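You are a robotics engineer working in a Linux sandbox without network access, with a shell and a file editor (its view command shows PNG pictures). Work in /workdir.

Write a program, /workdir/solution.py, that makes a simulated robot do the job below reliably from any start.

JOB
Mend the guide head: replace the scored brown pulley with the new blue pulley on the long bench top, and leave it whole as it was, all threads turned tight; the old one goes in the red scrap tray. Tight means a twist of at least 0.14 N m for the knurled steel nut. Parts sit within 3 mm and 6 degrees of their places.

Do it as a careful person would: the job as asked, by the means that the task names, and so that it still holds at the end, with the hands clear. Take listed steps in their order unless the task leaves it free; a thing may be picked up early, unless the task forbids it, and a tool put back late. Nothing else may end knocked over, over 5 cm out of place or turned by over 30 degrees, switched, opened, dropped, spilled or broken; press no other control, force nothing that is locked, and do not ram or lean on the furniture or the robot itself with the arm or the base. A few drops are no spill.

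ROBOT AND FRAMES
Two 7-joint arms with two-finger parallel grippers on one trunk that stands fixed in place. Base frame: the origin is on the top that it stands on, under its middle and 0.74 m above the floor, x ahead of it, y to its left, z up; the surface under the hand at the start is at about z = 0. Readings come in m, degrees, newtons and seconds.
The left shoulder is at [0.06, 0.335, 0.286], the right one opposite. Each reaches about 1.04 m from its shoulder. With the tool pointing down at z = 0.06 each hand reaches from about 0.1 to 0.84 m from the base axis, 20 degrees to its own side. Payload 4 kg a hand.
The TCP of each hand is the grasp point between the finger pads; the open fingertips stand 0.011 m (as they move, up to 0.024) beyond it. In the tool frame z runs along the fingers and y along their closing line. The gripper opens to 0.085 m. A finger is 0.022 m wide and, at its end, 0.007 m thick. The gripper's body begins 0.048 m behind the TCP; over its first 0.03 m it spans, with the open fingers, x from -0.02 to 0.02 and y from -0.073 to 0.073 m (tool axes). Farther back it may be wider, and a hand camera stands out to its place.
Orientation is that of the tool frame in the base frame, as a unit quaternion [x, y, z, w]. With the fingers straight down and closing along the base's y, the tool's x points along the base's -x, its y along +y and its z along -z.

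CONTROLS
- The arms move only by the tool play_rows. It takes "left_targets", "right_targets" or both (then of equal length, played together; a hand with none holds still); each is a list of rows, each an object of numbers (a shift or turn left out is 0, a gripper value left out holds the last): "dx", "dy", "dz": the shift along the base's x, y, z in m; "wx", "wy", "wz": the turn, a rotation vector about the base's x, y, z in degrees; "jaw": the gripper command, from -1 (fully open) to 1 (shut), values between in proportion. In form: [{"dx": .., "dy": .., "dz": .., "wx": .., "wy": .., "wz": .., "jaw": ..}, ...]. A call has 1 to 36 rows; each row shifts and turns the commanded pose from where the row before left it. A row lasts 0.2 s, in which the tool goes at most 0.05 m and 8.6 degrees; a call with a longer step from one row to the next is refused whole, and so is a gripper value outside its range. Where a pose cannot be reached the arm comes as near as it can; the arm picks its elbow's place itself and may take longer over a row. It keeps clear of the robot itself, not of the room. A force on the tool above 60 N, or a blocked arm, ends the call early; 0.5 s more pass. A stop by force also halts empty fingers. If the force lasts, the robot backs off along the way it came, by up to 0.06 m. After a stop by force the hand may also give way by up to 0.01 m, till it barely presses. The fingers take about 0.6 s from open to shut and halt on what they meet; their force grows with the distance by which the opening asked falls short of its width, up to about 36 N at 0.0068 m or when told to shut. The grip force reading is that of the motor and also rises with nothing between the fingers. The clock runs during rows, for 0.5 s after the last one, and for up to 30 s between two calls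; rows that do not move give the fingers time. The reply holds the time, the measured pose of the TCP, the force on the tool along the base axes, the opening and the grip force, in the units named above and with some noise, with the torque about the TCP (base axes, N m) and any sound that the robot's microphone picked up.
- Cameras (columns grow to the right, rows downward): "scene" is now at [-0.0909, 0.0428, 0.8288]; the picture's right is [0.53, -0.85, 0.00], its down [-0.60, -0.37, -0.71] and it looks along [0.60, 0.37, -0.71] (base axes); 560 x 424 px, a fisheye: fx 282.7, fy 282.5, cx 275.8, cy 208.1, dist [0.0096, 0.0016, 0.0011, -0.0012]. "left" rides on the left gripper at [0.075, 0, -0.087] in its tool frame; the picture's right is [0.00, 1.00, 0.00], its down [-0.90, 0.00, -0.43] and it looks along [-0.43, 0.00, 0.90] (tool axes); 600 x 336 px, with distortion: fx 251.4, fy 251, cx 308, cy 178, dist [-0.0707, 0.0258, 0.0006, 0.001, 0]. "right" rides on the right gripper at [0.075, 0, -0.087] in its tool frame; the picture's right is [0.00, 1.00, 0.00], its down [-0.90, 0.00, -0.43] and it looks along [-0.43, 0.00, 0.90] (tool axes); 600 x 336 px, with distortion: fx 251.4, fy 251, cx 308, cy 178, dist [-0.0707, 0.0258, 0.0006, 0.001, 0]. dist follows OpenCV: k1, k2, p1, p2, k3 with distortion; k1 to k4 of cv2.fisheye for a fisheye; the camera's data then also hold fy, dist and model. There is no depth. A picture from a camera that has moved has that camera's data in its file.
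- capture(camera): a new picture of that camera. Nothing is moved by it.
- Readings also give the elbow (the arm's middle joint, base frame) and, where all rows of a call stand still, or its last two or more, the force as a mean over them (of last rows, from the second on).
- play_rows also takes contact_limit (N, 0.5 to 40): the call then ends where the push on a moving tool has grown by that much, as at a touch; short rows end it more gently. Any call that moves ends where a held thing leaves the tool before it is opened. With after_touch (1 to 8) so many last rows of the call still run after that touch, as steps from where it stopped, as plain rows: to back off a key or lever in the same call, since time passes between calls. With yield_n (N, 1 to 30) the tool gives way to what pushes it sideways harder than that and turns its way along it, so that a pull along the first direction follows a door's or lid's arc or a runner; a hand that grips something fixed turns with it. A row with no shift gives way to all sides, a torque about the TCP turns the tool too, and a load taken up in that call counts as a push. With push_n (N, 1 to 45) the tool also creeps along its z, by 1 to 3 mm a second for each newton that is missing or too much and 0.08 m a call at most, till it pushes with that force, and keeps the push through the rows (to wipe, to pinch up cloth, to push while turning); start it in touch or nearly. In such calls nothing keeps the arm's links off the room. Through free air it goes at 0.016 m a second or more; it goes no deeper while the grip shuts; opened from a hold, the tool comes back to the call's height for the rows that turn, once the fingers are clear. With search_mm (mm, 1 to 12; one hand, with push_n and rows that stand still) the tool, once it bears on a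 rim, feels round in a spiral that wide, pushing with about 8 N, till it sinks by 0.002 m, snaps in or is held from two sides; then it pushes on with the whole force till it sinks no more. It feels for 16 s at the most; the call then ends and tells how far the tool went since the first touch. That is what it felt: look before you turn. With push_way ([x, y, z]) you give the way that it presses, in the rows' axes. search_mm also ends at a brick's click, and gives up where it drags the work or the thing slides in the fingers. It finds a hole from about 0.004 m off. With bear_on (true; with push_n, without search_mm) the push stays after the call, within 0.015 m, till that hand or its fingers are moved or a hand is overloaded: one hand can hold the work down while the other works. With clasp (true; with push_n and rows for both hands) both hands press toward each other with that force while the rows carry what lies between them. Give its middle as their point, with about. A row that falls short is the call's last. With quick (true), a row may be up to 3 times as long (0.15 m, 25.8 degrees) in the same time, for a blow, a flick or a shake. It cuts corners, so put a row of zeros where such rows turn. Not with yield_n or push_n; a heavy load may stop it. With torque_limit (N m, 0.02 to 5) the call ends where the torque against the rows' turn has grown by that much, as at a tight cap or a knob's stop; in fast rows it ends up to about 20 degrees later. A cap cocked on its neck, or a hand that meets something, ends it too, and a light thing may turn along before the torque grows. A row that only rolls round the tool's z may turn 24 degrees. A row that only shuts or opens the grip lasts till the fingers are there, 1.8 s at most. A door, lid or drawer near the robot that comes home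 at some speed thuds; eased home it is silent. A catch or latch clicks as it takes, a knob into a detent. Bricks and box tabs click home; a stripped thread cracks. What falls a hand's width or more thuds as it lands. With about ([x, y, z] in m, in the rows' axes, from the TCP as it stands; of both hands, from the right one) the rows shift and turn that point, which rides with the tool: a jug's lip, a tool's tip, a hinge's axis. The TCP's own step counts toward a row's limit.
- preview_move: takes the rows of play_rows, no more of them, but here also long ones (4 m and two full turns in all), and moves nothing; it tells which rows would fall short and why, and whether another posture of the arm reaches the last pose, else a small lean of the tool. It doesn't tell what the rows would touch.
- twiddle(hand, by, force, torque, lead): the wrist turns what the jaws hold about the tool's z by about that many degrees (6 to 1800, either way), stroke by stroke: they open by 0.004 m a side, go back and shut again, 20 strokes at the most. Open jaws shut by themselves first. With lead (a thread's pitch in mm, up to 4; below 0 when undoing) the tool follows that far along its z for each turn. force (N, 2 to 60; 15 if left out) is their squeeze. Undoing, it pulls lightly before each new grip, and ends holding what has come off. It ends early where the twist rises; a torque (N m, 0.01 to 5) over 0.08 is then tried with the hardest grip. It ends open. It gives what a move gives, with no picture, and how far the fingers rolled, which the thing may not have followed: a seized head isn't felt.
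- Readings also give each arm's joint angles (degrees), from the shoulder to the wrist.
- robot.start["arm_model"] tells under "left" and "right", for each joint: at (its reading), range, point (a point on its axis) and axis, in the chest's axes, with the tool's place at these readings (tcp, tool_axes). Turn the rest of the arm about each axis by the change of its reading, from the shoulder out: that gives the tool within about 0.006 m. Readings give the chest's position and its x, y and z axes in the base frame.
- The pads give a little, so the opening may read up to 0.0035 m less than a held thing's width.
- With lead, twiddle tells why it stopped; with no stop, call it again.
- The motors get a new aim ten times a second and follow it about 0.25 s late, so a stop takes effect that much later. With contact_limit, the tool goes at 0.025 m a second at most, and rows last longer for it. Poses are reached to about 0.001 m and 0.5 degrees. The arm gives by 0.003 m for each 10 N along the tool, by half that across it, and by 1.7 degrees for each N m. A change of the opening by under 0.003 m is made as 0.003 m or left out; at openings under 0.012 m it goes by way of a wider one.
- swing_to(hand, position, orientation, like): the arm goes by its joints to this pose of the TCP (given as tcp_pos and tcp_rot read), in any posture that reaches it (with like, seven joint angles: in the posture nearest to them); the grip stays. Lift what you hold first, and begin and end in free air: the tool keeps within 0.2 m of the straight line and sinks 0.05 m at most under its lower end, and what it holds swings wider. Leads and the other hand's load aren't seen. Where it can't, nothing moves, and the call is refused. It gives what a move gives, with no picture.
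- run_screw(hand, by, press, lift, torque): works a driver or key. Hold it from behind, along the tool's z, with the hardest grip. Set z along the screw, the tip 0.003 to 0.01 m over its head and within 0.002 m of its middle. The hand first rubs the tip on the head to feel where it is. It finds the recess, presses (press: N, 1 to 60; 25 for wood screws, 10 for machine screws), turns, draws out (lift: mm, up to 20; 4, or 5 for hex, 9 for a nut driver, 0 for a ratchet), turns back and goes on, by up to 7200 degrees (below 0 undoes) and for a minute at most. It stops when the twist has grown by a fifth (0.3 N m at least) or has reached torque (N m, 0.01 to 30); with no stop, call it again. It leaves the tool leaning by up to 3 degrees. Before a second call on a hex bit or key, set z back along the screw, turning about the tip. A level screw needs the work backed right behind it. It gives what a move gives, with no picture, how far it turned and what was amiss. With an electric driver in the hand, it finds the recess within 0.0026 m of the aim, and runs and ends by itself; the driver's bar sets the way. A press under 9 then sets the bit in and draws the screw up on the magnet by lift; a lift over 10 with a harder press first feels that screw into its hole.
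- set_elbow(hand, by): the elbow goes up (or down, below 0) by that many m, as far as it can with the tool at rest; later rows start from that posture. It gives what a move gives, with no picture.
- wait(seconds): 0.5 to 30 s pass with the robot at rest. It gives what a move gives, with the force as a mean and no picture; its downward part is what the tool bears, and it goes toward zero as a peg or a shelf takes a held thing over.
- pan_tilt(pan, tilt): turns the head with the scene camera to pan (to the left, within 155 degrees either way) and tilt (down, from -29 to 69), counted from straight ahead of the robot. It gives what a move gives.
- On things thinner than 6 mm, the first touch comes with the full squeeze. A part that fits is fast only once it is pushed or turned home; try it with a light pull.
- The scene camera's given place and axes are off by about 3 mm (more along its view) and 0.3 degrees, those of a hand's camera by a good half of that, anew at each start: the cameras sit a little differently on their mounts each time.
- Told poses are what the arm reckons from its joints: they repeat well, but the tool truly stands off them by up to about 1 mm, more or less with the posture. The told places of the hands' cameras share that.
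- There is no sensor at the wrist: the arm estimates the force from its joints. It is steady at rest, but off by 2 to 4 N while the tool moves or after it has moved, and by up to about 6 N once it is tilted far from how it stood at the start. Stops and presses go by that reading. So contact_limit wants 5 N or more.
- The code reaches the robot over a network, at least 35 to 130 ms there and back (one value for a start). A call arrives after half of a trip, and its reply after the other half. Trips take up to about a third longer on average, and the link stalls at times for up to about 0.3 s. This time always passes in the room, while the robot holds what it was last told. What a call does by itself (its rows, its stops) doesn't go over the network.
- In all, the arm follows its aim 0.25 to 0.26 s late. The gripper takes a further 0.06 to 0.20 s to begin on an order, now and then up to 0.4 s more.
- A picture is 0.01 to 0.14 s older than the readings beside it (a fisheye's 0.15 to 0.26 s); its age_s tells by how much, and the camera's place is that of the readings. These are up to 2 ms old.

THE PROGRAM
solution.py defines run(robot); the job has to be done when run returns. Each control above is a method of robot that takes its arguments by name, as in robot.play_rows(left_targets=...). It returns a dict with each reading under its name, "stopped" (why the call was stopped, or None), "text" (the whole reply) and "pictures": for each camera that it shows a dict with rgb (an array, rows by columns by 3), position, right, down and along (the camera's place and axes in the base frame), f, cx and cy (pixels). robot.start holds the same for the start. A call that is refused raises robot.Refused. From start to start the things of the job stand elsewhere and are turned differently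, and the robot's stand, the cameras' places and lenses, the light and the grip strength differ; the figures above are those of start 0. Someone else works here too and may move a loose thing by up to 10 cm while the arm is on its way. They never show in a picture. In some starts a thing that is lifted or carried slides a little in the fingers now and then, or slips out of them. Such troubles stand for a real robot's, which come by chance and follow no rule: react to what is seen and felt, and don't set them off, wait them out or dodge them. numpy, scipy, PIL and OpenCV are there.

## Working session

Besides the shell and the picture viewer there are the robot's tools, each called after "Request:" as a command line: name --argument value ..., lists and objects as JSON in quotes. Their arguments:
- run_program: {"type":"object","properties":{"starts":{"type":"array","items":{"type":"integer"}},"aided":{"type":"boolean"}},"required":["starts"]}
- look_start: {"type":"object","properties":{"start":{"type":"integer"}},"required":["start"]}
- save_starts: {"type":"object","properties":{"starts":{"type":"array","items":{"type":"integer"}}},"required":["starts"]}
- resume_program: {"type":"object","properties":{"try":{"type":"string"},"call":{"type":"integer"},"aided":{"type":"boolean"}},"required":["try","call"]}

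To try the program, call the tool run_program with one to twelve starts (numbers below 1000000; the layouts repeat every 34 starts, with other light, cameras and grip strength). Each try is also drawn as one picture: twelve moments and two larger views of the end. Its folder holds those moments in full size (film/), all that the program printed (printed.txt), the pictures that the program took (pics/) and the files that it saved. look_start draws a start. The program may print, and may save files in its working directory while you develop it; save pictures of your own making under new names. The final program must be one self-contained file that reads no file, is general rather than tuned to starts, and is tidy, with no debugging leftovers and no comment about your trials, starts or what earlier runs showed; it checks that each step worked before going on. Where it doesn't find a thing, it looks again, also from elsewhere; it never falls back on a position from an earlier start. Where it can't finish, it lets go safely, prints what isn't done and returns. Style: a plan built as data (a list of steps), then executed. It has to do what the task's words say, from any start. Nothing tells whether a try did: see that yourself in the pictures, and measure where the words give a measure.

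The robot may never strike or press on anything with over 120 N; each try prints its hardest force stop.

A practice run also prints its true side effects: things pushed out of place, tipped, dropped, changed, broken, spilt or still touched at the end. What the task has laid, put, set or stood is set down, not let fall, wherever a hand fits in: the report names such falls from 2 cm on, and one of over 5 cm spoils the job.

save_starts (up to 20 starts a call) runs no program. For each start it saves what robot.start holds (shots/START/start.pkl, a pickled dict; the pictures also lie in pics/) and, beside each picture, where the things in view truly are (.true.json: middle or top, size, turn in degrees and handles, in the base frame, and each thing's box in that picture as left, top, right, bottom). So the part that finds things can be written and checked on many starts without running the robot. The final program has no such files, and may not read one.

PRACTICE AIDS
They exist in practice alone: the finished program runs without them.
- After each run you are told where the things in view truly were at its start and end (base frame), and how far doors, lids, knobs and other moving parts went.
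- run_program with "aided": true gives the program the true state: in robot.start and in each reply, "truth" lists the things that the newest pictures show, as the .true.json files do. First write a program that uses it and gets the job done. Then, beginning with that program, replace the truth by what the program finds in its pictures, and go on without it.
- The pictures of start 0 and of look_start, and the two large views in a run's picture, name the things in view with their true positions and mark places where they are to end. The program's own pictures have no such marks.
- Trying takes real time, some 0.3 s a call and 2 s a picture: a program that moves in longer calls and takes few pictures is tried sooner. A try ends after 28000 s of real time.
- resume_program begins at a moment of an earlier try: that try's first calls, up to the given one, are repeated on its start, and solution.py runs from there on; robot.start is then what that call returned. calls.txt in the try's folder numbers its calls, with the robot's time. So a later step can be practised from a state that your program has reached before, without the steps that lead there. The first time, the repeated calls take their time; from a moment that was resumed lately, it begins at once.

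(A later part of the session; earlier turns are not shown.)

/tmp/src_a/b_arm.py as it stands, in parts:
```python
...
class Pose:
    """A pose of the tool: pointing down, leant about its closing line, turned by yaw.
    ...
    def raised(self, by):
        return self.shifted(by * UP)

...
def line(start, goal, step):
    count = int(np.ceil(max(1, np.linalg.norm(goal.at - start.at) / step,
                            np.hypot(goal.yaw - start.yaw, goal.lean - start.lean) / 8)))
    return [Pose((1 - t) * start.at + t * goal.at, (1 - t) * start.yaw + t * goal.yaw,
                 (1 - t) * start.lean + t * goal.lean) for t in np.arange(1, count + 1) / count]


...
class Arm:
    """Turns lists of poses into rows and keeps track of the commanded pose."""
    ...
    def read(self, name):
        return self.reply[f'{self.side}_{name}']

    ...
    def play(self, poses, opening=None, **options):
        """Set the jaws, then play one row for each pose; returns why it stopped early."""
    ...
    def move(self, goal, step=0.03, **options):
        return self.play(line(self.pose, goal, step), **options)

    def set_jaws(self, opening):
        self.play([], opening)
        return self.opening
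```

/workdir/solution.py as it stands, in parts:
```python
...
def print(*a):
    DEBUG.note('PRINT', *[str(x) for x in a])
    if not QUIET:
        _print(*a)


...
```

```bash
cd /workdir; cat src/f_job.py; ls runs/029_start143; grep -vE '^   [0-9]+ (t|preview)|PIC' runs/029_start143/log.txt | tail -60
```

```text
# -------------------------------------------------------------------------------- the job

ABOVE_AXLES = 0.096     # height of a part's underside when it is brought over its axle
TIGHT = 0.3             # N m, twice what is asked
TIGHT_ENOUGH = 0.2      # N m, for a grip that slides on the knurl short of that
ATTEMPTS = 6


def turning(start, by, axis, lead):
    """Poses that turn the tool about a thread's axis and follow its lead."""
    count = int(np.ceil(abs(by) / (8 if abs(start.lean) > 1 else 23)))
    return [start.turned(angle, axis).raised(lead * angle / 360)
            for angle in np.linspace(0, by, count + 1)]


class Job:
    """The steps of the plan. Each checks its result and may be begun anew after a Trouble."""

    def __init__(self, robot):
        self.robot = robot
        self.arm, self.bench = Arm(robot, 'left'), Bench()
        self.hand = Hand(self.arm, self.bench)
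        self.eyes = Eyes(robot, self.hand)

    # -- what the steps share

    def fetch(self, part, leans=LEANS):
        """Pick a part up from wherever it is."""
        sought = part.state == 'lost'
        if sought:
            self.eyes.search(part)
        trusted = sought and part.tilt > 1      # a single view often fails on a toppled part
        for _ in range(3):
            grip = self.hand.reach_for(part, self.hand.grips(part, leans))
            centre, axes = part.centre, part.axes
            if part.state == 'loose' and not self.eyes.check(part) and not trusted:
                part.state = 'lost'
                raise Trouble(f'the {part.name} is not where it was')
            if apart(centre, part.centre) < 0.003:
                break
        turn = bearing((part.axes @ axes.T)[:, 0])
        grip = replace(grip, pose=grip.pose.turned(turn, centre).shifted(part.centre - centre))
        self.hand.close_on(part, grip)
        self.hand.take_up(part, grip)

    def pick_up(self, part, leans):
        """Grip a part squarely at one of these leans, if need be by way of a better place."""
        for _ in range(5):
            self.fetch(part, leans)
            grip = self.hand.grip
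            if grip.plain and grip.pose.lean in leans:
                return
            if grip.tilt > part.tilt - 45:      # this grip does not right it: that was a bad place
                self.hand.mishaps.append(grip.pose)
            self.hand.park()
        raise Trouble(f'the {part.name} cannot be gripped squarely')

    def fitting_leans(self, part):
        """The slight leans at which there is room to put a part on its axle."""
        grips = self.hand.grips(self.bench.seated(part), ceiling=3.5)
        return {grip.pose.lean for grip in grips if abs(grip.pose.lean) <= 10}

    def best_poses(self, centre, yaws):
        """The poses that bring the held part to this place, those with the most room first."""
        solids, opening = self.bench.everything(), self.hand.grip.width + PLAY
        options = [(abs(yaw - self.bench.yaw + 180) / 100, self.hand.pose_for(centre, yaw)) for yaw in yaws]
        return best_first(options, lambda pose: self.hand.hazard(pose, opening, solids))

    def put_on(self, part, poses):
        """Bring the held part over its axle and lower it till it rests."""
        pose = self.hand.approach(poses, ABOVE_AXLES - part.kind.seat - part.kind.proud)
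        above = self.hand.lower_to(pose, 8)
        if above is not None and above > 0.004:
            self.arm.play([self.arm.pose] * 3, push_n=10, search_mm=5)
            self.hand.check_hold()
            above = self.hand.lower_to(replace(self.arm.pose, at=level(self.arm.pose.at, pose.at[2])), 8)
        if above is not None and above > 0.004:
            raise Trouble(f'the {part.name} did not go on')

    def leave_fitted(self, part):
        """Let go of a part on its axle, and see that it is there."""
        self.hand.part = None
        self.hand.withdraw()
        seat = self.bench.seat_of(part)
        part.state, part.centre, part.axes = 'fitted', seat, self.bench.axes
        if not self.eyes.check(part, 0.003) or apart(part.centre, seat) > 0.003:
            part.state = 'lost'
            raise Trouble(f'the {part.name} is not on its axle')
        part.centre, part.axes = seat, self.bench.axes

    def stroke_for(self, nut):
        """The grip at the low end of the widest stroke that there is room for, and its sweep."""
        seated = self.bench.seated(nut)
        solids, yaws, strokes = self.bench.surroundings(), np.arange(-330.0, 0.0, 10.0), []
        for lean in (0, 5, -5, 10, -10):
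            grips = [grip_on(seated, yaw, lean) for yaw in yaws]
            rooms = [self.hand.room([grip.pose], grip.width + PLAY, solids)
                     if grip.pose.in_reach(140) else 0.0 for grip in grips]
            for count in (14, 12, 10, 8, 6):
                for first in range(len(yaws) - count):
                    room, middle = min(rooms[first:first + count + 1]), yaws[first] + 5 * count
                    worth = count + 300 * room - abs(lean) / 2 - abs(middle - self.bench.yaw + 180) / 50
                    strokes += [(worth, grips[first], 10.0 * count)] if room > 0.002 else []
        if not strokes:
            raise Trouble(f'there is no room to turn the {nut.name}')
        return max(strokes, key=lambda stroke: stroke[0])[1:]

    def recover(self):
        """After a Trouble: set down what is held, or else draw the hand back."""
        for _ in range(3):
            try:
                if self.hand.part:
                    self.hand.grip = replace(self.hand.grip, plain=False)
                    self.hand.lift_clear()
                    self.hand.park()
                elif self.arm.at[2] < 0.15:
                    self.hand.withdraw()
                return
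            except (Trouble, self.robot.Refused) as trouble:
                print(trouble)
        if self.hand.part:
            self.hand.mishaps.append(self.hand.grip.pose)
            self.hand.lower_to(replace(self.arm.pose, at=level(self.arm.at)), 6)
        if self.hand.part:
            self.hand.let_go('lost')

    # -- the steps

    def clear_right_arm(self, _):
        right = Arm(self.robot, 'right')
        right.move(replace(right.pose, at=RIGHT_HAND.foot + 0.03 * UP))

    def survey(self, part):
        views = self.eyes.survey_head()
        pairs = self.eyes.survey_leaflet()
        self.eyes.calibrate()
        if self.bench.leaflet:
            self.bench.leaflet = find_leaflet(pairs, self.bench.centre) or self.bench.leaflet
        self.eyes.search_tray(views)
        self.eyes.search(part, views)

    def take_off(self, part):
        self.pick_up(part, LEANS)
        self.hand.park()

    def unscrew(self, nut):
        if nut.state != 'fitted':
            return self.take_off(nut)
        arm, axis = self.arm, self.bench.seat_of(nut)
        grip, sweep = self.stroke_for(nut)
        self.hand.close_on(nut, self.hand.reach_for(nut, [grip]))
        for turns in np.arange(0, THREAD_TURNS + 3, sweep / 360):
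            held = grip.pose.raised(PITCH * min(turns, THREAD_TURNS))
            if turns:
                arm.play(turning(held.turned(sweep, axis), -sweep, axis, 0), NUT.width + 0.011)
            way = turning(held.raised(0.003), sweep, axis, PITCH)
            if arm.play(way + way[-1:] * 2, 0.0):
                raise Trouble(f'the hand was stopped while it turned the {nut.name}')
            slack = arm.read('force')[2] > -6 and arm.at[2] > way[-1].at[2] - 0.0015
            if slack and not arm.move(way[-1].raised(0.008), 0.002, contact_limit=10):
                nut.centre = axis + (arm.pose.at[2] - grip.pose.at[2]) * UP
                self.hand.take_up(nut, grip)
                return self.hand.park()
        raise Trouble(f'the {nut.name} does not come off')

    def scrap(self, part):
        bench = self.bench
        self.pick_up(part, LEANS)
        for _ in range(3):
            tray = bench.tray
            centre = tray.foot + (TRAY_FLOOR + part.kind.height / 2) * UP
            pose = self.hand.approach(self.best_poses(centre, YAWS), 0.11)
            bench.tray = find_tray([self.eyes.look()], centre) or tray
            if apart(bench.tray.foot, centre) < 0.01:
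                break
        self.arm.move(pose.raised(0.045))
        above = self.hand.lower_to(pose, 5)
        if above is None or above > 0.008:
            raise Trouble(f'the {part.name} did not reach the bottom of the tray')
        self.hand.let_go('scrapped')

    def fit(self, part):
        self.pick_up(part, self.fitting_leans(part))
        yaws = self.bench.yaw - np.array([0, 180, 360]) if part.kind.oblong else YAWS
        self.put_on(part, self.best_poses(self.bench.rest_of(part), yaws))
        self.leave_fitted(part)

    def screw_on(self, nut):
        if nut.state == 'fitted':
            self.unscrew(nut)
        arm, axis = self.arm, self.bench.seat_of(nut)
        grip, sweep = self.stroke_for(nut)
        top = grip.pose.turned(sweep, axis)
        self.pick_up(nut, [top.lean])
        self.put_on(nut, [self.hand.pose_for(self.bench.rest_of(nut), top.yaw)])
        self.hand.part, nut.state, nut.centre = None, 'fitted', axis
        turns, stops = 0.0, 0
        while stops < 2 and turns < THREAD_TURNS + 3:
            held = top.raised(PITCH * max(THREAD_TURNS - turns, 0))
            if turns:
                back = top.yaw - arm.pose.yaw
                arm.play(turning(held.turned(-back, axis), back, axis, 0), NUT.width + 0.011)
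                if arm.set_jaws(0.0) < 0.005:
                    break
            way = turning(held.raised(-0.001), -sweep, axis, PITCH)
            stopped = arm.play(line(way[0], way[0].turned(-30, axis), 1) if stops else way,
                               torque_limit=TIGHT if turns < THREAD_TURNS + 1.5 else TIGHT_ENOUGH)
            turns += max(top.yaw - arm.pose.yaw, 1) / 360
            stops = stops + 1 if stopped else 0
        if stops < 2:
            nut.state = 'lost'
            raise Trouble(f'the {nut.name} did not catch its thread')
        if turns < THREAD_TURNS - 1:
            raise Trouble(f'the {nut.name} jammed before it was down')
        self.leave_fitted(nut)

    def press_on(self, cap):
        arm = self.arm
        self.pick_up(cap, [min(self.fitting_leans(cap), key=abs, default=0)])
        snaps = arm.snaps
        self.put_on(cap, self.best_poses(self.bench.rest_of(cap), YAWS))
        arm.play([arm.pose] * 10, push_n=25)
        self.leave_fitted(cap)
        top = Pose(self.bench.on_head(0, 0, CAP.seat + CAP.height + fingertip(0)), arm.pose.yaw)
        arm.play(line(arm.pose, top.raised(0.015), 0.03), 0.0)
        arm.move(top.raised(-0.004), 0.002, contact_limit=6)
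        arm.play([arm.pose] * 10, push_n=45)
        above = arm.at[2] - top.at[2]
        arm.move(top.raised(HOVER))
        if above > 0.003 or arm.snaps == snaps:
            raise Trouble('the cap did not snap home')

    def stand_clear(self, _):
        self.hand.go(self.arm.pose.raised(max(0.3 - self.arm.at[2], 0.0)), FULL_OPENING)


PLAN = [
    (Job.clear_right_arm, None, 'draw the right arm back'),
    (Job.survey, 'new pulley', 'find the head, the tray and the new pulley'),
    (Job.take_off, 'cap', 'pull the cap off'),
    (Job.unscrew, 'far nut', 'undo the far nut'),
    (Job.unscrew, 'near nut', 'undo the near nut'),
    (Job.take_off, 'bridge', 'lift the bridge off'),
    (Job.take_off, 'spacer', 'take the spacer off'),
    (Job.scrap, 'old pulley', 'put the scored pulley into the scrap tray'),
    (Job.fit, 'new pulley', 'fit the new pulley'),
    (Job.fit, 'spacer', 'fit the spacer'),
    (Job.fit, 'bridge', 'fit the bridge'),
    (Job.screw_on, 'near nut', 'tighten the near nut'),
    (Job.screw_on, 'far nut', 'tighten the far nut'),
    (Job.press_on, 'cap', 'press the cap home'),
]


def carry_out(job, action, name):
    """Do one step, anew after each Trouble; tells whether it got done."""
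    for _ in range(ATTEMPTS):
        try:
            action(job, job.bench.parts.get(name))
            return True
        except (Trouble, job.robot.Refused) as trouble:
            print(trouble)
            job.recover()
    return False


def run(robot):
    job, left = Job(robot), list(PLAN)
    while left and carry_out(job, *left[0][:2]):
        left.pop(0)
    carry_out(job, Job.stand_clear, None)
    print('Not done: ' + '; '.join(step[2] for step in left) if left else 'The guide head is mended.')
calls.txt
film
film.png
log.txt
pics
pics.pkl
printed.txt
solution.py
 V find_tray  -> S[0.5806, 0.5371, 0.0] L0.130 yaw45.0 cpu0.4
 H lower_to ([0.5806, 0.5371, 0.028] y-195 l0) -> 0.0007 cpu0.0
STEP fit new pulley
 H reach_for <new pulley loose [0.3401, 0.2511, 0.0093] t0> -> G([0.3401, 0.2511, 0.0243] y-60 l0) w0.050 rest-0 tilt0.0 True cpu0.0
 E check <new pulley loose [0.3403, 0.2512, 0.0093] t0> -> True cpu0.1
  TRUE new pulley err mm [0.3, -0.8, 0.3] tilt 0 est 0
 H close_on <new pulley loose [0.3403, 0.2512, 0.0093] t0> G([0.3403, 0.2512, 0.0243] y-59 l0) w0.050 rest-0 tilt0.0 True -> None cpu0.0
 H approach  -> ([0.3676, 0.3811, 0.054] y-135 l-0) cpu0.0
 H lower_to ([0.3676, 0.3811, 0.054] y-135 l-0) -> -0.0 cpu0.0
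 E check <new pulley fitted [0.3679, 0.3811, 0.039] t0> -> True cpu0.1
  TRUE new pulley err mm [-0.1, -0.9, 0.0] tilt 0 est 0
STEP fit spacer
 H reach_for <spacer loose [0.5658, 0.3808, 0.006] t0> -> G([0.5658, 0.3808, 0.0255] y-135 l0) w0.018 rest0 tilt0.0 True cpu0.0
 E check <spacer loose [0.5665, 0.3807, 0.006] t0> -> True cpu0.1
  TRUE spacer err mm [0.5, -0.3, -0.0] tilt 0 est 0
 H close_on <spacer loose [0.5665, 0.3807, 0.006] t0> G([0.5665, 0.3807, 0.0255] y-135 l0) w0.018 rest0 tilt0.0 True -> None cpu0.0
 H approach  -> ([0.3676, 0.3811, 0.0735] y-135 l0) cpu0.0
 H lower_to ([0.3676, 0.3811, 0.0735] y-135 l0) -> 0.0002 cpu0.0
 E check <spacer fitted [0.3676, 0.381, 0.054] t0> -> True cpu0.1
  TRUE spacer err mm [-0.4, 0.0, 0.0] tilt 0 est 0
STEP fit bridge
 H reach_for <bridge loose [0.3251, 0.5367, 0.0045] t0> -> G([0.3251, 0.5367, 0.0255] y-180 l0) w0.024 rest0 tilt0.0 True cpu0.0
 E check <bridge loose [0.3253, 0.5364, 0.0045] t0> -> True cpu0.1
  TRUE bridge err mm [0.3, -0.6, -0.5] tilt 0 est 0
 H close_on <bridge loose [0.3253, 0.5364, 0.0045] t0> G([0.3253, 0.5364, 0.0255] y-180 l0) w0.024 rest0 tilt0.0 True -> None cpu0.0
 H approach  -> ([0.3676, 0.3811, 0.0855] y-135 l0) cpu0.0
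 H lower_to ([0.3676, 0.3811, 0.0855] y-135 l0) -> -0.0006 cpu0.0
 E check <bridge fitted [0.3672, 0.38, 0.0645] t0> -> True cpu0.1
  TRUE bridge err mm [-0.8, -1.0, -0.5] tilt 0 est 0
STEP screw_on near nut
 J stroke_for <near nut loose [0.495, 0.3665, 0.009] t0> -> G([0.3209, 0.3344, 0.098] y-210 l0) w0.024 rest0 tilt0.0 True 140.0 cpu0.1
 H reach_for <near nut loose [0.495, 0.3665, 0.009] t0> -> G([0.495, 0.3665, 0.029] y-135 l0) w0.024 rest0 tilt0.0 True cpu0.0
 E check <near nut loose [0.4951, 0.3658, 0.009] t0> -> True cpu0.1
  TRUE near nut err mm [0.1, -1.2, 0.0] tilt 0 est 0
 H close_on <near nut loose [0.4951, 0.3658, 0.009] t0> G([0.4951, 0.3658, 0.029] y-135 l0) w0.024 rest0 tilt0.0 True -> None cpu0.0
 H approach  -> ([0.3209, 0.3344, 0.1065] y-70 l0) cpu0.0
 H lower_to ([0.3209, 0.3344, 0.1065] y-70 l0) -> -0.0007 cpu0.0
 E check <near nut fitted [0.321, 0.3345, 0.078] t0> -> True cpu0.0
  TRUE near nut err mm [-0.0, -0.5, 0.0] tilt 0 est 0
STEP screw_on far nut
 J stroke_for <far nut loose [0.3117, 0.4658, 0.009] t0> -> G([0.4143, 0.4277, 0.098] y-210 l0) w0.024 rest0 tilt0.0 True 140.0 cpu0.1
 H reach_for <far nut loose [0.3117, 0.4658, 0.009] t0> -> G([0.3117, 0.4658, 0.029] y-135 l0) w0.024 rest0 tilt0.0 True cpu0.0
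 E check <far nut loose [0.311, 0.4645, 0.009] t0> -> True cpu0.0
  TRUE far nut err mm [0.0, -0.5, 0.0] tilt 0 est 0
 H close_on <far nut loose [0.311, 0.4645, 0.009] t0> G([0.311, 0.4645, 0.029] y-135 l0) w0.024 rest0 tilt0.0 True -> None cpu0.0
 H approach  -> ([0.4143, 0.4277, 0.1065] y-70 l0) cpu0.0
 H lower_to ([0.4143, 0.4277, 0.1065] y-70 l0) -> 0.0002 cpu0.0
 E check <far nut fitted [0.414, 0.4276, 0.078] t0> -> True cpu0.0
  TRUE far nut err mm [0.0, -1.4, 0.0] tilt 0 est 0
STEP press_on cap
 H reach_for <cap loose [0.424, 0.3243, 0.0075] t0> -> G([0.424, 0.3243, 0.027] y-195 l0) w0.018 rest0 tilt0.0 True cpu0.0
 E check <cap loose [0.4248, 0.3237, 0.0075] t0> -> True cpu0.1
  TRUE cap err mm [-0.2, -0.3, -0.5] tilt 0 est 0
 H close_on <cap loose [0.4248, 0.3237, 0.0075] t0> G([0.4248, 0.3237, 0.027] y-195 l0) w0.018 rest0 tilt0.0 True -> None cpu0.0
 H approach  -> ([0.3676, 0.3811, 0.098] y-135 l0) cpu0.0
 H lower_to ([0.3676, 0.3811, 0.098] y-135 l0) -> -0.001 cpu0.0
 E check <cap fitted [0.3667, 0.3799, 0.0765] t0> -> True cpu0.1
  TRUE cap err mm [-1.3, -1.1, -1.5] tilt 0 est 0
STEP stand_clear None
PRINT The guide head is mended.
```

```bash
cd /workdir; tail -40 runs/029_start143/log.txt | cut -c1-330; echo; tail -22 runs/029_start142/log.txt | cut -c1-330
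```

```text
   319 t672.1 n9 [0.4144, 0.4266, 0.0985] y-70.0 l0.0 F [0.0, 1.2, 1.0] Tz 0.23 w 0.0356 0.0 j [20, 32, 49, 120, -36, 43, -57] el 0.639 sag0.03   
   320 t673.3 n1 [0.4143, 0.4279, 0.0981] y-70.1 l0.1 F [1.5, 2.5, 0.9] Tz 0.03 w 0.0244 37.1 j [20, 32, 49, 120, -36, 43, -57] el 0.6391 sag0.02   
   321 t676.6 n8 [0.4138, 0.4286, 0.0979] y-210.4 l-0.0 F [-0.8, 1.6, 3.5] Tz 0.17 w 0.0244 36.6 j [-50, 36, -50, 117, 40, 45, 6] el 0.627 sag0.04  {'torque_limit': 0.3} 
   322 t679.4 n9 [0.4148, 0.427, 0.0986] y-69.9 l-0.3 F [-0.3, 0.0, 1.5] Tz 0.05 w 0.0351 0.0 j [19, 32, 49, 120, -36, 44, -57] el 0.638 sag0.03   
   323 t680.4 n1 [0.4142, 0.4278, 0.0986] y-69.9 l-0.3 F [2.9, 0.7, 1.4] Tz 0.04 w 0.0247 36.6 j [19, 32, 49, 120, -36, 43, -57] el 0.639 sag0.03   
   324 t682.2 n8 [0.4132, 0.4273, 0.0977] y-136.2 l-0.3 F [3.2, 1.5, 0.6] Tz -0.12 w 0.0244 37.2 j [-14, 26, 2, 118, -1, 36, -27] el 0.6629 sag0.00  {'torque_limit': 0.3} ['stopped in row 6 (left hand): the torque grew by the amount asked; the commanded pose is now the measured one']
   325 t684.2 n5 [0.4152, 0.4277, 0.0989] y-69.6 l-0.2 F [0.2, 0.2, 1.4] Tz 0.06 w 0.0351 0.0 j [21, 34, 52, 120, -38, 45, -55] el 0.6339 sag0.03   
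   326 t685.4 n1 [0.4145, 0.4276, 0.0986] y-69.6 l-0.2 F [-1.1, -1.2, 2.4] Tz 0.01 w 0.0247 36.8 j [21, 34, 52, 120, -38, 45, -55] el 0.6329 sag0.03   
   327 t686.8 n4 [0.4143, 0.4273, 0.0983] y-86.9 l0.0 F [0.3, 0.5, 1.9] Tz 0.02 w 0.0239 36.9 j [18, 32, 47, 120, -35, 43, -42] el 0.6401 sag0.02  {'torque_limit': 0.3} ['stopped in row 3 (left hand): the torque grew by the amount asked; the commanded pose is now the measured one']
   328 t688.8 n6 [0.4142, 0.427, 0.1688] y-86.7 l0.0 F [0.7, 0.1, -0.2] Tz 0.03 w 0.0385 0.0 j [25, 24, 54, 114, -24, 53, -51] el 0.668 sag0.02   
   PIC 329 screw_on/leave_fitted/check
 E check <far nut fitted [0.414, 0.4276, 0.078] t0> -> True cpu0.0
  TRUE far nut err mm [0.0, -1.4, 0.0] tilt 0 est 0
STEP press_on cap
   331 t695.0 n19 [0.4244, 0.3243, 0.097] y-194.5 l0.1 F [-0.1, 0.7, 2.0] Tz 0.1 w 0.0325 0.0 j [17, 27, 21, 120, -16, 36, 30] el 0.6609 sag0.00   
 H reach_for <cap loose [0.424, 0.3243, 0.0075] t0> -> G([0.424, 0.3243, 0.027] y-195 l0) w0.018 rest0 tilt0.0 True cpu0.0
   PIC 332 pick_up/fetch/check
 E check <cap loose [0.4248, 0.3237, 0.0075] t0> -> True cpu0.1
  TRUE cap err mm [-0.2, -0.3, -0.5] tilt 0 est 0
   333 t696.1 n2 [0.4251, 0.3233, 0.0667] y-195.1 l0.0 F [0.8, 0.3, 1.5] Tz 0.09 w 0.0325 0.1 j [14, 31, 18, 121, -18, 31, 32] el 0.6469 sag0.00   
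   334 t698.3 n8 [0.4253, 0.3235, 0.0262] y-195.1 l0.0 F [0.7, -0.3, 2.4] Tz 0.24 w 0.0325 0.2 j [12, 36, 15, 122, -23, 24, 36] el 0.624 sag0.00  {'contact_limit': 8} 
   335 t699.3 n1 [0.4253, 0.3234, 0.0265] y-195.1 l0.0 F [0.7, -0.5, 2.9] Tz 0.24 w 0.0187 36.7 j [12, 36, 15, 122, -23, 24, 36] el 0.624 sag0.00   
 H close_on <cap loose [0.4248, 0.3237, 0.0075] t0> G([0.4248, 0.3237, 0.027] y-195 l0) w0.018 rest0 tilt0.0 True -> None cpu0.0
   336 t700.9 n5 [0.4255, 0.3234, 0.0672] y-195.1 l0.0 F [-0.4, 0.4, -0.4] Tz 0.05 w 0.0187 36.0 j [15, 31, 19, 121, -19, 31, 33] el 0.6469 sag0.00   
   338 t703.8 n11 [0.3678, 0.3809, 0.1234] y-135.1 l-0.1 F [1.3, 0.1, 1.8] Tz 0.22 w 0.0187 37.1 j [23, 20, 42, 127, -22, 39, -11] el 0.6787 sag0.01   
 H approach  -> ([0.3676, 0.3811, 0.098] y-135 l0) cpu0.0
   339 t706.6 n11 [0.3678, 0.3818, 0.097] y-135.1 l-0.0 F [0.2, 1.3, 3.0] Tz 0.18 w 0.0187 37.0 j [19, 24, 38, 129, -27, 34, -6] el 0.6681 sag0.01  {'contact_limit': 8} ["stopped in row 11 (left hand): the force on the tool changed by as much as was asked; the commanded pose now lies on the row's lin"]
 H lower_to ([0.3676, 0.3811, 0.098] y-135 l0) -> -0.001 cpu0.0
   340 t709.2 n10 [0.3685, 0.3819, 0.097] y-135.0 l0.1 F [-3.7, 2.1, 24.9] Tz 0.18 w 0.0187 36.8 j [19, 24, 38, 129, -27, 34, -6] el 0.668 sag0.01  {'push_n': 25} 
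   341 t711.2 n6 [0.3678, 0.3809, 0.1664] y-135.0 l-0.1 F [1.0, 1.1, 0.2] Tz 0.02 w 0.0328 0.1 j [28, 15, 45, 124, -14, 47, -19] el 0.6921 sag0.01   ['heard: snap']
   PIC 342 press_on/leave_fitted/check
 E check <cap fitted [0.3667, 0.3799, 0.0765] t0> -> True cpu0.1
  TRUE cap err mm [-1.3, -1.1, -1.5] tilt 0 est 0
   343 t712.7 n3 [0.3666, 0.3812, 0.1226] y-135.0 l-0.1 F [1.1, 1.2, 1.4] Tz 0.17 w 0.0 29.4 j [23, 20, 41, 127, -21, 39, -12] el 0.6779 sag0.01   
   344 t715.1 n10 [0.368, 0.3807, 0.1094] y-135.0 l-0.1 F [1.5, -0.2, 2.7] Tz 0.13 w 0.0 30.0 j [21, 22, 39, 128, -24, 37, -10] el 0.6731 sag0.01  {'contact_limit': 6} ["stopped in row 9 (left hand): the force on the tool changed by as much as was asked; the commanded pose now lies on the row's line"]
   345 t717.7 n10 [0.368, 0.3808, 0.1089] y-135.0 l0.0 F [-7.9, 0.1, 46.7] Tz 0.16 w 0.0 27.1 j [20, 22, 39, 129, -24, 36, -9] el 0.6739 sag0.01  {'push_n': 45} 
   346 t718.9 n3 [0.3669, 0.3809, 0.1769] y-135.1 l-0.1 F [-0.9, 0.1, 0.4] Tz 0.15 w 0.0 29.8 j [28, 13, 45, 123, -12, 49, -21] el 0.695 sag0.00   
STEP stand_clear None
   348 t722.0 n8 [0.3665, 0.3806, 0.3001] y-135.1 l-0.2 F [0.9, 0.3, 0.8] Tz 0.05 w 0.0853 0.0 j [33, 1, 44, 107, -1, 72, -34] el 0.7061 sag0.00   
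PRINT The guide head is mended.

  TRUE cap err mm [1.2, 1.0, -0.5] tilt 0 est 0
   389 t788.2 n2 [0.3899, 0.2913, 0.0669] y-75.0 l0.0 F [0.2, -2.3, 1.1] Tz 0.01 w 0.0325 0.2 j [27, 29, 28, 127, -27, 29, -83] el 0.6521 sag0.01   
   390 t790.6 n9 [0.3909, 0.2911, 0.0276] y-75.0 l0.0 F [1.5, -1.8, 0.2] Tz 0.17 w 0.0325 0.0 j [22, 35, 21, 128, -33, 22, -78] el 0.63 sag0.01  {'contact_limit': 8} 
   391 t791.8 n1 [0.391, 0.291, 0.0275] y-75.0 l0.0 F [0.8, -2.4, 0.2] Tz 0.16 w 0.0188 41.9 j [22, 35, 21, 128, -33, 22, -78] el 0.63 sag0.01   
 H close_on <cap loose [0.3902, 0.291, 0.0075] t0> G([0.3902, 0.291, 0.027] y-75 l0) w0.018 rest0 tilt0.0 True -> None cpu0.0
   392 t793.7 n6 [0.3903, 0.2905, 0.0672] y-75.2 l0.0 F [0.1, -0.6, -0.2] Tz 0.12 w 0.0188 41.9 j [27, 29, 28, 127, -27, 29, -83] el 0.6517 sag0.01   
   394 t796.6 n11 [0.3331, 0.3464, 0.1239] y-134.7 l-0.1 F [1.0, -1.6, -0.6] Tz -0.08 w 0.0188 42.1 j [14, 14, 21, 133, -9, 34, -31] el 0.6939 sag0.00   
 H approach  -> ([0.3326, 0.3463, 0.098] y-135 l0) cpu0.0
   395 t799.7 n11 [0.3329, 0.3463, 0.0955] y-135.2 l-0.3 F [0.1, -2.5, -0.3] Tz -0.04 w 0.0188 42.0 j [11, 18, 19, 135, -13, 28, -27] el 0.6839 sag0.00  {'contact_limit': 8} ["stopped in row 11 (left hand): the force on the tool changed by as much as was asked; the commanded pose now lies on the row's lin"]
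 H lower_to ([0.3326, 0.3463, 0.098] y-135 l0) -> -0.0025 cpu0.0
   396 t802.3 n10 [0.3333, 0.3465, 0.0952] y-135.2 l-0.0 F [-4.2, -1.1, 24.8] Tz -0.04 w 0.0188 41.9 j [11, 18, 19, 136, -13, 28, -27] el 0.6839 sag0.00  {'push_n': 25} 
   397 t804.5 n6 [0.3324, 0.3463, 0.1639] y-135.1 l-0.2 F [1.0, -0.8, -0.2] Tz -0.03 w 0.0329 0.1 j [17, 8, 23, 129, -4, 44, -36] el 0.702 sag0.00   
   PIC 398 press_on/leave_fitted/check
 E check <cap fitted [0.3323, 0.3452, 0.0765] t0> -> True cpu0.1
  TRUE cap err mm [-0.7, -0.8, -1.5] tilt 0 est 0
   399 t806.4 n3 [0.3323, 0.3458, 0.1212] y-135.0 l0.3 F [-1.3, -2.0, 0.1] Tz 0.03 w 0.0 33.5 j [14, 14, 21, 134, -9, 33, -32] el 0.6929 sag0.00   
   400 t808.9 n10 [0.3326, 0.3457, 0.1095] y-135.1 l0.4 F [-0.9, -0.8, 0.8] Tz -0.02 w 0.0 31.4 j [14, 16, 20, 135, -10, 30, -30] el 0.6901 sag0.00  {'contact_limit': 6} ["stopped in row 10 (left hand): the force on the tool changed by as much as was asked; the commanded pose now lies on the row's lin"]
   401 t811.6 n10 [0.3327, 0.3459, 0.1079] y-135.0 l0.3 F [-8.5, -1.1, 44.8] Tz -0.02 w 0.0 31.4 j [13, 16, 20, 135, -11, 30, -29] el 0.6891 sag0.00  {'push_n': 45} ['heard: snap']
   402 t812.8 n3 [0.3321, 0.3462, 0.1752] y-135.6 l0.2 F [-0.3, -1.1, 0.6] Tz -0.13 w 0.0 33.9 j [17, 6, 23, 128, -3, 46, -37] el 0.7041 sag0.00   
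STEP stand_clear None
   404 t815.8 n8 [0.3321, 0.3465, 0.3003] y-135.5 l-0.2 F [2.1, -0.6, -0.9] Tz -0.17 w 0.0851 0.0 j [19, -4, 21, 112, 2, 72, -43] el 0.7061 sag-0.00   
PRINT The guide head is mended.
```

```bash
cd /workdir; grep -n -B30 -A12 'did not go on' runs/029_start137/log.txt | cut -c1-260 | grep -v PIC | head -80
```

```text
254- E check <new pulley loose [0.1776, 0.3131, 0.0092] t0> -> True cpu0.1
255-  TRUE new pulley err mm [-0.4, 0.1, 0.2] tilt 0 est 0
256-   233 t471.6 n2 [0.1819, 0.3082, 0.0668] y-225.2 l-30.1 F [-0.5, 1.0, 1.8] Tz -0.07 w 0.064 0.0 j [45, 32, 20, 140, -1, 38, 21] el 0.6409 sag0.00   
257-   234 t473.9 n9 [0.1822, 0.308, 0.0265] y-225.2 l-30.0 F [-0.3, 0.3, 1.4] Tz -0.18 w 0.064 0.1 j [42, 41, 17, 141, -3, 28, 22] el 0.6041 sag0.00  {'contact_limit': 8} 
258-   235 t475.8 n1 [0.1821, 0.3081, 0.0267] y-225.2 l-30.0 F [-0.2, 0.4, 1.4] Tz -0.16 w 0.0488 42.2 j [42, 40, 17, 141, -3, 28, 22] el 0.6052 sag0.00   
259- H close_on <new pulley loose [0.1776, 0.3131, 0.0092] t0> G([0.1825, 0.3081, 0.0269] y-225 l-30) w0.050 rest-30 tilt0.0 True -> None cpu0.0
260-   236 t477.3 n5 [0.1824, 0.3083, 0.0666] y-225.2 l-30.0 F [-0.5, 0.5, -2.8] Tz -0.11 w 0.0488 42.8 j [44, 32, 20, 140, 0, 37, 21] el 0.641 sag0.00   
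261-   238 t485.7 n16 [0.3078, 0.5496, 0.0665] y-135.1 l-30.0 F [-0.7, 1.4, -1.4] Tz -0.22 w 0.0485 42.1 j [-18, 50, 40, 99, -26, 74, 25] el 0.5521 sag0.03   
262- H approach  -> ([0.3082, 0.5495, 0.0267] y-135 l-30) cpu4.0
263-   239 t487.3 n3 [0.3081, 0.5493, 0.0417] y-135.2 l-30.0 F [0.3, 1.5, 0.2] Tz -0.07 w 0.0485 42.0 j [-19, 53, 39, 100, -28, 71, 26] el 0.5359 sag0.04  {'contact_limit': 8} 
264-   240 t489.2 n7 [0.3084, 0.5493, 0.0262] y-135.2 l-30.0 F [-0.3, 0.8, 0.9] Tz -0.05 w 0.0485 42.4 j [-19, 55, 38, 100, -28, 69, 26] el 0.527 sag0.03  {'contact_limit': 5} ["stopped in row 7 (left hand): the force on the tool changed by as much as was aske
265- H lower_to ([0.3082, 0.5495, 0.0267] y-135 l-30) -> -0.0005 cpu0.0
266-   241 t491.2 n6 [0.309, 0.549, 0.0967] y-135.2 l-30.1 F [-0.6, 1.2, -1.3] Tz 0.03 w 0.0628 0.0 j [-17, 47, 41, 98, -23, 77, 23] el 0.5702 sag0.03   
267-   243 t493.2 n7 [0.3026, 0.5443, 0.0944] y-134.8 l0.0 F [-0.8, 0.1, 1.6] Tz 0.1 w 0.0628 0.1 j [-9, 27, 44, 128, -32, 36, 31] el 0.6589 sag0.02   
268- H reach_for <new pulley loose [0.3034, 0.5444, 0.009] t0> -> G([0.3034, 0.5444, 0.024] y-135 l0) w0.050 rest0 tilt0.0 True cpu0.0
270- E check <new pulley loose [0.3039, 0.545, 0.009] t0> -> True cpu0.1
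271-  TRUE new pulley err mm [-0.1, 0.0, 0.0] tilt 0 est 0
272-   245 t494.3 n2 [0.3035, 0.5454, 0.0636] y-134.8 l-0.1 F [-1.6, 1.1, 0.2] Tz -0.04 w 0.0628 0.0 j [-14, 31, 38, 129, -38, 31, 36] el 0.644 sag0.02   
273-   246 t496.7 n9 [0.3036, 0.5456, 0.0239] y-135.0 l-0.1 F [-1.0, -0.3, 1.2] Tz 0.01 w 0.0628 0.1 j [-20, 36, 29, 130, -46, 24, 42] el 0.622 sag0.01  {'contact_limit': 8} 
274-   247 t498.4 n1 [0.3037, 0.5456, 0.024] y-135.0 l-0.1 F [-1.1, -0.2, 1.3] Tz -0.03 w 0.0485 42.1 j [-20, 36, 29, 130, -46, 24, 42] el 0.622 sag0.01   
275- H close_on <new pulley loose [0.3039, 0.545, 0.009] t0> G([0.3039, 0.545, 0.024] y-135 l0) w0.050 rest0 tilt0.0 True -> None cpu0.0
276-   248 t499.9 n5 [0.3033, 0.545, 0.0639] y-135.0 l-0.1 F [0.1, -0.1, -1.4] Tz -0.16 w 0.0485 42.9 j [-14, 31, 38, 129, -37, 31, 35] el 0.6449 sag0.02   
277-   250 t502.7 n11 [0.3315, 0.3467, 0.1195] y-135.0 l-0.1 F [-0.8, 2.1, -0.6] Tz -0.16 w 0.0485 42.8 j [37, 18, 50, 134, -24, 36, -14] el 0.684 sag0.01   
278- H approach  -> ([0.3319, 0.3467, 0.054] y-135 l0) cpu0.0
279-   251 t507.9 n25 [0.3322, 0.347, 0.0611] y-134.8 l-0.1 F [0.1, 1.1, 1.8] Tz -0.05 w 0.0485 42.5 j [23, 27, 36, 138, -40, 24, 1] el 0.6582 sag0.01  {'contact_limit': 8} ["stopped in row 23 (left hand): the force on the tool changed by as much as was asked;
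280- H lower_to ([0.3319, 0.3467, 0.054] y-135 l0) -> 0.0071 cpu0.0
281-   252 t513.4 n3 [0.3326, 0.3465, 0.0611] y-134.6 l0.1 F [-1.2, 1.3, 0.4] Tz -0.07 w 0.0485 42.3 j [24, 27, 36, 138, -40, 24, 0] el 0.6581 sag0.01  {'push_n': 10, 'search_mm': 5} ['the left tool went since the first touch: [0.0004, -0.0005, 0.0]', 'stopped
282-   253 t514.5 n5 [0.3328, 0.3464, 0.061] y-134.6 l0.1 F [-0.7, 0.8, 0.6] Tz -0.11 w 0.0485 42.4 j [23, 27, 35, 138, -40, 24, 1] el 0.6591 sag0.01  {'contact_limit': 8} ["stopped in row 3 (left hand): the force on the tool changed by as much as was asked; t
283- H lower_to ([0.3326, 0.3465, 0.054] y-135 l0) -> 0.007 cpu0.0
284:PRINT the new pulley did not go on
285-   254 t516.5 n7 [0.3323, 0.3462, 0.1143] y-134.6 l0.1 F [-1.2, -0.4, -2.0] Tz -0.12 w 0.0485 42.4 j [35, 19, 48, 135, -24, 35, -14] el 0.6832 sag0.01   
286-   256 t521.6 n13 [0.3739, 0.5311, 0.0636] y-135.1 l0.0 F [-1.0, 0.7, -0.2] Tz 0.12 w 0.0485 42.8 j [-6, 35, 38, 120, -36, 36, 24] el 0.6282 sag0.02   
287- H approach  -> ([0.374, 0.5306, 0.024] y-135 l0) cpu1.8
288-   257 t523.1 n3 [0.3742, 0.5307, 0.0389] y-135.1 l0.0 F [-0.6, 0.0, 0.2] Tz -0.11 w 0.0485 43.2 j [-8, 38, 34, 121, -40, 32, 27] el 0.616 sag0.02  {'contact_limit': 8} 
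289-   258 t524.7 n7 [0.3744, 0.5302, 0.0308] y-135.1 l0.0 F [-1.0, 0.5, 1.2] Tz 0.07 w 0.0485 42.8 j [-9, 39, 33, 121, -41, 31, 28] el 0.611 sag0.02  {'contact_limit': 5} ["stopped in row 5 (left hand): the force on the tool changed by as much as was asked; t
290- H lower_to ([0.374, 0.5306, 0.024] y-135 l0) -> 0.0068 cpu0.0
291-   259 t526.7 n6 [0.3738, 0.5299, 0.1008] y-135.2 l-0.3 F [-0.6, 1.0, 0.2] Tz 0.03 w 0.0625 0.1 j [-3, 30, 42, 118, -30, 42, 19] el 0.6461 sag0.02   
292-   261 t530.0 n11 [0.4367, 0.5931, 0.2558] y-135.1 l-0.1 F [-1.0, 0.0, 0.5] Tz 0.02 w 0.0853 0.1 j [-4, 28, 49, 88, -22, 74, 10] el 0.6561 sag0.02   
294-   264 t534.3 n18 [0.3969, 0.4447, 0.2563] y-254.8 l-0.0 F [-0.9, 0.7, 1.4] Tz -0.17 w 0.0853 0.1 j [0, 10, 22, 106, -4, 65, 98] el 0.7 sag0.00   
296-   267 t541.6 n33 [0.2894, 0.5527, 0.257] y-14.8 l-0.1 F [-0.6, 0.5, -1.1] Tz -0.07 w 0.0853 0.0 j [13, 7, 64, 113, -7, 64, -111] el 0.703 sag0.00   
```

```bash
cd /workdir; tail -14 runs/029_start143/calls.txt | cut -c1-260; echo; for d in runs/02[79]_start*; do echo "$d: $(grep -E 'heard' $d/log.txt | sed -E 's/^ +([0-9]+) t([0-9.]+) n([0-9]+).* F (\[[^]]*\]).*(heard: [a-z, ]*).*/\1 n\3 F\4 \5;/' | tr '\n' ' ')"; done; cat src/z_debug.py | head -80
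```

```text
335 699.3 s play_rows
336 700.9 s play_rows
337 701.0 s preview_move
338 703.8 s play_rows
339 706.6 s play_rows
340 709.2 s play_rows
341 711.2 s play_rows
342 711.3 s capture
343 712.7 s play_rows
344 715.1 s play_rows
345 717.7 s play_rows
346 718.9 s play_rows
347 719.2 s preview_move
348 722.0 s play_rows

runs/027_start120: 46 n3 F[-0.7, 0.1, -0.8] heard: pop; 383 n10 F[-4.5, -1.2, 23.2] heard: snap; 
runs/027_start126: 46 n3 F[0.3, -1.2, -1.4] heard: pop; 342 n10 F[-7.6, -1.3, 24.2] heard: snap; 
runs/027_start127: 46 n3 F[-0.7, -0.5, -0.2] heard: pop; 375 n10 F[-5.0, 0.3, 24.6] heard: snap; 
runs/027_start128: 46 n3 F[-1.6, -0.8, 0.1] heard: pop; 340 n10 F[-5.7, -2.7, 23.7] heard: snap; 
runs/027_start129: 46 n3 F[1.3, -0.1, 0.4] heard: pop; 356 n10 F[-5.1, -3.6, 24.4] heard: snap; 
runs/027_start130: 46 n3 F[-0.1, 0.8, -3.0] heard: pop; 361 n10 F[-6.3, 2.3, 23.5] heard: snap; 
runs/027_start131: 47 n3 F[0.9, 1.2, -0.4] heard: pop; 431 n10 F[-2.3, -1.3, 23.5] heard: snap; 
runs/027_start132: 46 n3 F[0.9, 1.0, -1.2] heard: pop; 355 n10 F[-4.4, 0.5, 24.0] heard: snap; 
runs/027_start133: 46 n3 F[0.3, -2.1, 1.0] heard: pop; 374 n10 F[-3.7, -1.7, 23.3] heard: snap; 
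runs/027_start134: 47 n3 F[-0.3, 0.2, -0.9] heard: pop; 267 n12 F[0.4, -1.0, 0.2] heard: thud; 
runs/027_start135: 46 n3 F[-0.2, 3.1, -1.6] heard: pop; 352 n10 F[-5.6, 2.6, 25.9] heard: snap; 
runs/027_start136: 46 n3 F[0.4, 1.3, -2.5] heard: pop; 352 n10 F[-6.4, -0.5, 23.7] heard: snap; 
runs/029_start134: 47 n3 F[0.5, -0.3, -2.2] heard: pop; 359 n10 F[-6.0, -2.4, 25.4] heard: snap; 
runs/029_start137: 46 n3 F[-1.3, 0.9, -1.3] heard: pop; 452 n10 F[-7.7, 0.0, 26.7] heard: snap; 
runs/029_start138: 53 n3 F[1.2, 1.1, -0.1] heard: pop; 363 n10 F[-3.2, 0.3, 24.3] heard: snap; 
runs/029_start139: 46 n3 F[0.6, -0.1, 0.2] heard: pop; 378 n10 F[-4.5, 0.3, 24.0] heard: snap; 
runs/029_start140: 46 n3 F[-3.3, -1.5, -0.2] heard: pop; 341 n10 F[-10.5, -0.5, 24.8] heard: snap; 
runs/029_start141: 46 n3 F[-0.3, -0.1, 1.2] heard: pop; 396 n10 F[-4.9, -1.8, 22.6] heard: snap; 
runs/029_start142: 46 n3 F[-0.3, -0.9, -0.2] heard: pop; 401 n10 F[-8.5, -1.1, 44.8] heard: snap; 
runs/029_start143: 46 n3 F[1.0, -0.3, 0.1] heard: pop; 341 n6 F[1.0, 1.1, 0.2] heard: snap; 
runs/029_start144: 46 n3 F[0.5, -1.5, 0.5] heard: pop; 410 n10 F[-8.1, -3.2, 43.9] heard: snap; 
runs/029_start145: 46 n3 F[-2.1, -0.2, -1.6] heard: pop; 393 n10 F[-8.8, -1.8, 46.5] heard: snap; 
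runs/029_start146: 46 n3 F[0.1, 0.4, 0.2] heard: pop; 397 n10 F[-3.9, -0.5, 25.6] heard: snap; 
runs/029_start147: 46 n3 F[-1.6, -0.4, -1.9] heard: pop; 344 n10 F[-4.7, 0.0, 23.1] heard: snap; 


# ---------------------------------------------------------------------------- development log
import pickle as _pickle, sys as _sys, time as _time


def _fmt(w):
    if isinstance(w, Part):
        return f'<{w.name} {w.state} {_fmt(w.centre)} t{w.tilt:.0f}>'
    if isinstance(w, Pose):
        return f'({_fmt(w.at)} y{w.yaw:.0f} l{w.lean:.0f})'
    if isinstance(w, Grip):
        return f'G{_fmt(w.pose)} w{w.width:.3f} rest{w.rest:.0f} tilt{w.tilt} {w.plain}'
    if isinstance(w, Reading):
        return f'R{_fmt(w.centre)} axis{_fmt(w.axes[:, 2].round(2))} share{w.share:.2f} ev{w.evidence:.1f}'
    if isinstance(w, Solid):
        return f'S{_fmt(w.foot)} L{w.length:.3f} yaw{bearing(w.axes[:, 0]):.1f}'
    if isinstance(w, (np.ndarray, float)):
        return str(np.round(w, 4).tolist())
    if isinstance(w, tuple):
        return ' '.join(_fmt(x) for x in w)
    if isinstance(w, (str, int, bool, np.bool_, Exception)) or w is None:
        return str(w)
    return '.'


class _Debug:
    def __init__(self):
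        self.lines, self.pics, self.calls, self.job, self.truth = [], [], 0, None, None

    def note(self, *words):
        self.lines.append(' '.join(_fmt(w) for w in words))

    def picture(self, reply):
        f, names = _sys._getframe(2), []
        while f:
            if f.f_code.co_name not in ('traced', 'look', '<listcomp>', 'run', 'carry_out', 'call'):
                names.append(f.f_code.co_name)
            f = f.f_back
        tag = '/'.join(names[:3][::-1])
        bench = self.job.bench
        state = {p.name: (p.state, None if p.centre is None else p.centre.copy(), p.axes.copy()) for p in bench.parts.values()}
        state['_'] = dict(centre=bench.centre, axes=bench.axes, tray=bench.tray and vars(bench.tray), leaflet=bench.leaflet and vars(bench.leaflet),
                          mount=self.job.eyes.mount.copy(), opening=self.job.arm.opening)
        self.pics.append((self.calls, tag, {k: v for k, v in reply.items() if k not in ('pictures', 'arm_model', 'text')}, state))
        T = reply.get('truth')
        self.truth = T['things'] if isinstance(T, dict) else T
        self.note('   PIC', self.calls, tag)

    def compare(self, part):
        word = {'old pulley': 'brown', 'new pulley': 'blue'}.get(part.name, part.name.split()[-1])
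        T = [t for t in self.truth or [] if word in t['name'] and 'centre' in t]
        if T and part.centre is not None:
            t = min(T, key=lambda t: np.linalg.norm(t['centre'] - part.centre))
            self.note('  TRUE', part.name, 'err mm', ((part.centre - t['centre']) * 1e3).round(1), 'tilt', t['tilt'], 'est', round(part.tilt))

    def save(self):
        open('log.txt', 'w').write('\n'.join(self.lines) + '\n')
        _pickle.dump(self.pics, open('pics.pkl', 'wb'))


DEBUG = _Debug()
QUIET = "_drop" in globals()


class _Spy:
    def __init__(self, robot):
        self._robot, self.start, self.Refused = robot, robot.start, robot.Refused

    def __getattr__(self, name):
        def call(**k):
            DEBUG.calls += 1
            r = getattr(self._robot, name)(**k)
            if name == 'preview_move':
                if 'short' in r['text']:
                    DEBUG.note('  ', DEBUG.calls, 'preview', r['text'].split('(', 1)[-1][:60])
            elif name == 'capture':
                DEBUG.picture(r)
            else:
                known = ('t:', 'left_', 'right_', 'chest', 'head pan', 'right joints', 'left joints', 'truth')
```

```bash
cd /workdir; cat > dev/x_captest.py <<'EOF'


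def run(robot):
    arm = Arm(robot, 'left')
    T = robot.capture(camera='left')['truth']
    T = T['things'] if isinstance(T, dict) else T
    for t in T:
        if 'cap' in t['name'] or 'nut' in t['name']:
            print({k: v for k, v in t.items() if k != 'box'})
    g = Pose(np.array([0.3676, 0.3811, 0.096]), arm.pose.yaw)
    arm.play(line(arm.pose, g.raised(0.03), 0.03), 0.034)
    arm.move(g, 0.005, contact_limit=8)
    print(arm.set_jaws(0.0), arm.at)
    for k in range(12):
        arm.play([arm.pose.raised(0.001)] * 3)
        print(k, arm.at, arm.read('force'), re.findall('heard.*', arm.reply['text']))
EOF
cat src/a_base.py src/b_arm.py dev/x_captest.py > solution.py
```

```text
(no output)
```

Request:
resume_program --try "029_start143" --call 348 --aided true

```text
start 143: the program ran to its end; ended at 742 s after 16 calls; force stops 0; side effects: head cap is still touched; picture: runs/030_start143/film.png
truly, at the start (base frame, m): blue pulley middle [0.414, 0.429, 0.039], turned -135.0 degrees; blue pulley middle [0.34, 0.252, 0.009], turned -5.0 degrees; blue pulley middle [0.321, 0.335, 0.039], turned -135.0 degrees; black bridge bar middle [0.368, 0.382, 0.065], turned -135.0 degrees; knurled steel nut middle [0.414, 0.429, 0.078], turned -135.0 degrees; knurled steel nut middle [0.321, 0.335, 0.078], turned -135.0 degrees; yellow axle cap middle [0.368, 0.382, 0.077], turned -135.0 degrees; scored brown pulley middle [0.368, 0.382, 0.039], turned -135.0 degrees; head scrap top [0.58, 0.537, 0.004], turned -135.0 degrees; leaflet middle [0.586, 0.218, 0.133], turned -150.0 degrees; red scrap tray middle [0.58, 0.537, 0.018], turned -135.0 degrees
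truly, at the end (base frame, m): blue pulley middle [0.414, 0.429, 0.039], turned -135.0 degrees; blue pulley middle [0.368, 0.382, 0.039], turned -81.0 degrees; blue pulley middle [0.321, 0.335, 0.039], turned -135.0 degrees; brass spacer middle [0.321, 0.335, 0.054], turned -135.0 degrees; black bridge bar middle [0.368, 0.381, 0.065], turned -135.0 degrees; knurled steel nut middle [0.414, 0.429, 0.078], turned -42.0 degrees; knurled steel nut middle [0.321, 0.335, 0.078], turned -54.0 degrees; yellow axle cap middle [0.368, 0.381, 0.09], turned -134.0 degrees; scored brown pulley middle [0.582, 0.537, 0.013], turned 160.0 degrees; head scrap top [0.58, 0.537, 0.004], turned -135.0 degrees; leaflet middle [0.586, 0.218, 0.133], turned -150.0 degrees; red scrap tray middle [0.58, 0.537, 0.018], turned -135.0 degrees
{'name': 'knurled steel nut', 'centre': [0.414, 0.429, 0.078], 'size': [0.025, 0.025, 0.018], 'yaw': -42.0, 'tilt': 0, 'foot_top_z': [0.069, 0.087]}
{'name': 'knurled steel nut', 'centre': [0.321, 0.335, 0.078], 'size': [0.025, 0.025, 0.018], 'yaw': -54.0, 'tilt': 0, 'foot_top_z': [0.069, 0.087]}
{'name': 'yellow axle cap', 'centre': [0.368, 0.381, 0.078], 'size': [0.019, 0.019, 0.015], 'yaw': -134.0, 'tilt': 0, 'foot_top_z': [0.071, 0.086]}
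0.0187 [0.3677 0.3818 0.0958]
0 [0.3677 0.3818 0.0958] [0.6, 2.4, 2.9] []
1 [0.3677 0.3818 0.0959] [1.2, 2.4, -0.9] []
2 [0.3676 0.3818 0.096 ] [1.5, 2.5, -4.5] []
3 [0.3676 0.3818 0.096 ] [1.8, 2.7, -8.0] []
4 [0.3676 0.3817 0.0962] [1.9, 2.6, -11.2] []
5 [0.3676 0.3817 0.0962] [1.7, 2.7, -11.1] []
6 [0.3677 0.3818 0.0962] [2.3, 2.4, -14.8] []
7 [0.3685 0.3814 0.1041] [0.2, 0.4, 0.5] ['heard: pop']
8 [0.3684 0.3815 0.1051] [0.1, 1.1, 0.7] []
9 [0.3686 0.3815 0.1057] [0.0, 1.6, 0.9] []
10 [0.3685 0.3815 0.1068] [-1.1, 1.8, 0.9] []
11 [0.3685 0.3815 0.1077] [-1.4, 0.8, 1.0] []
```

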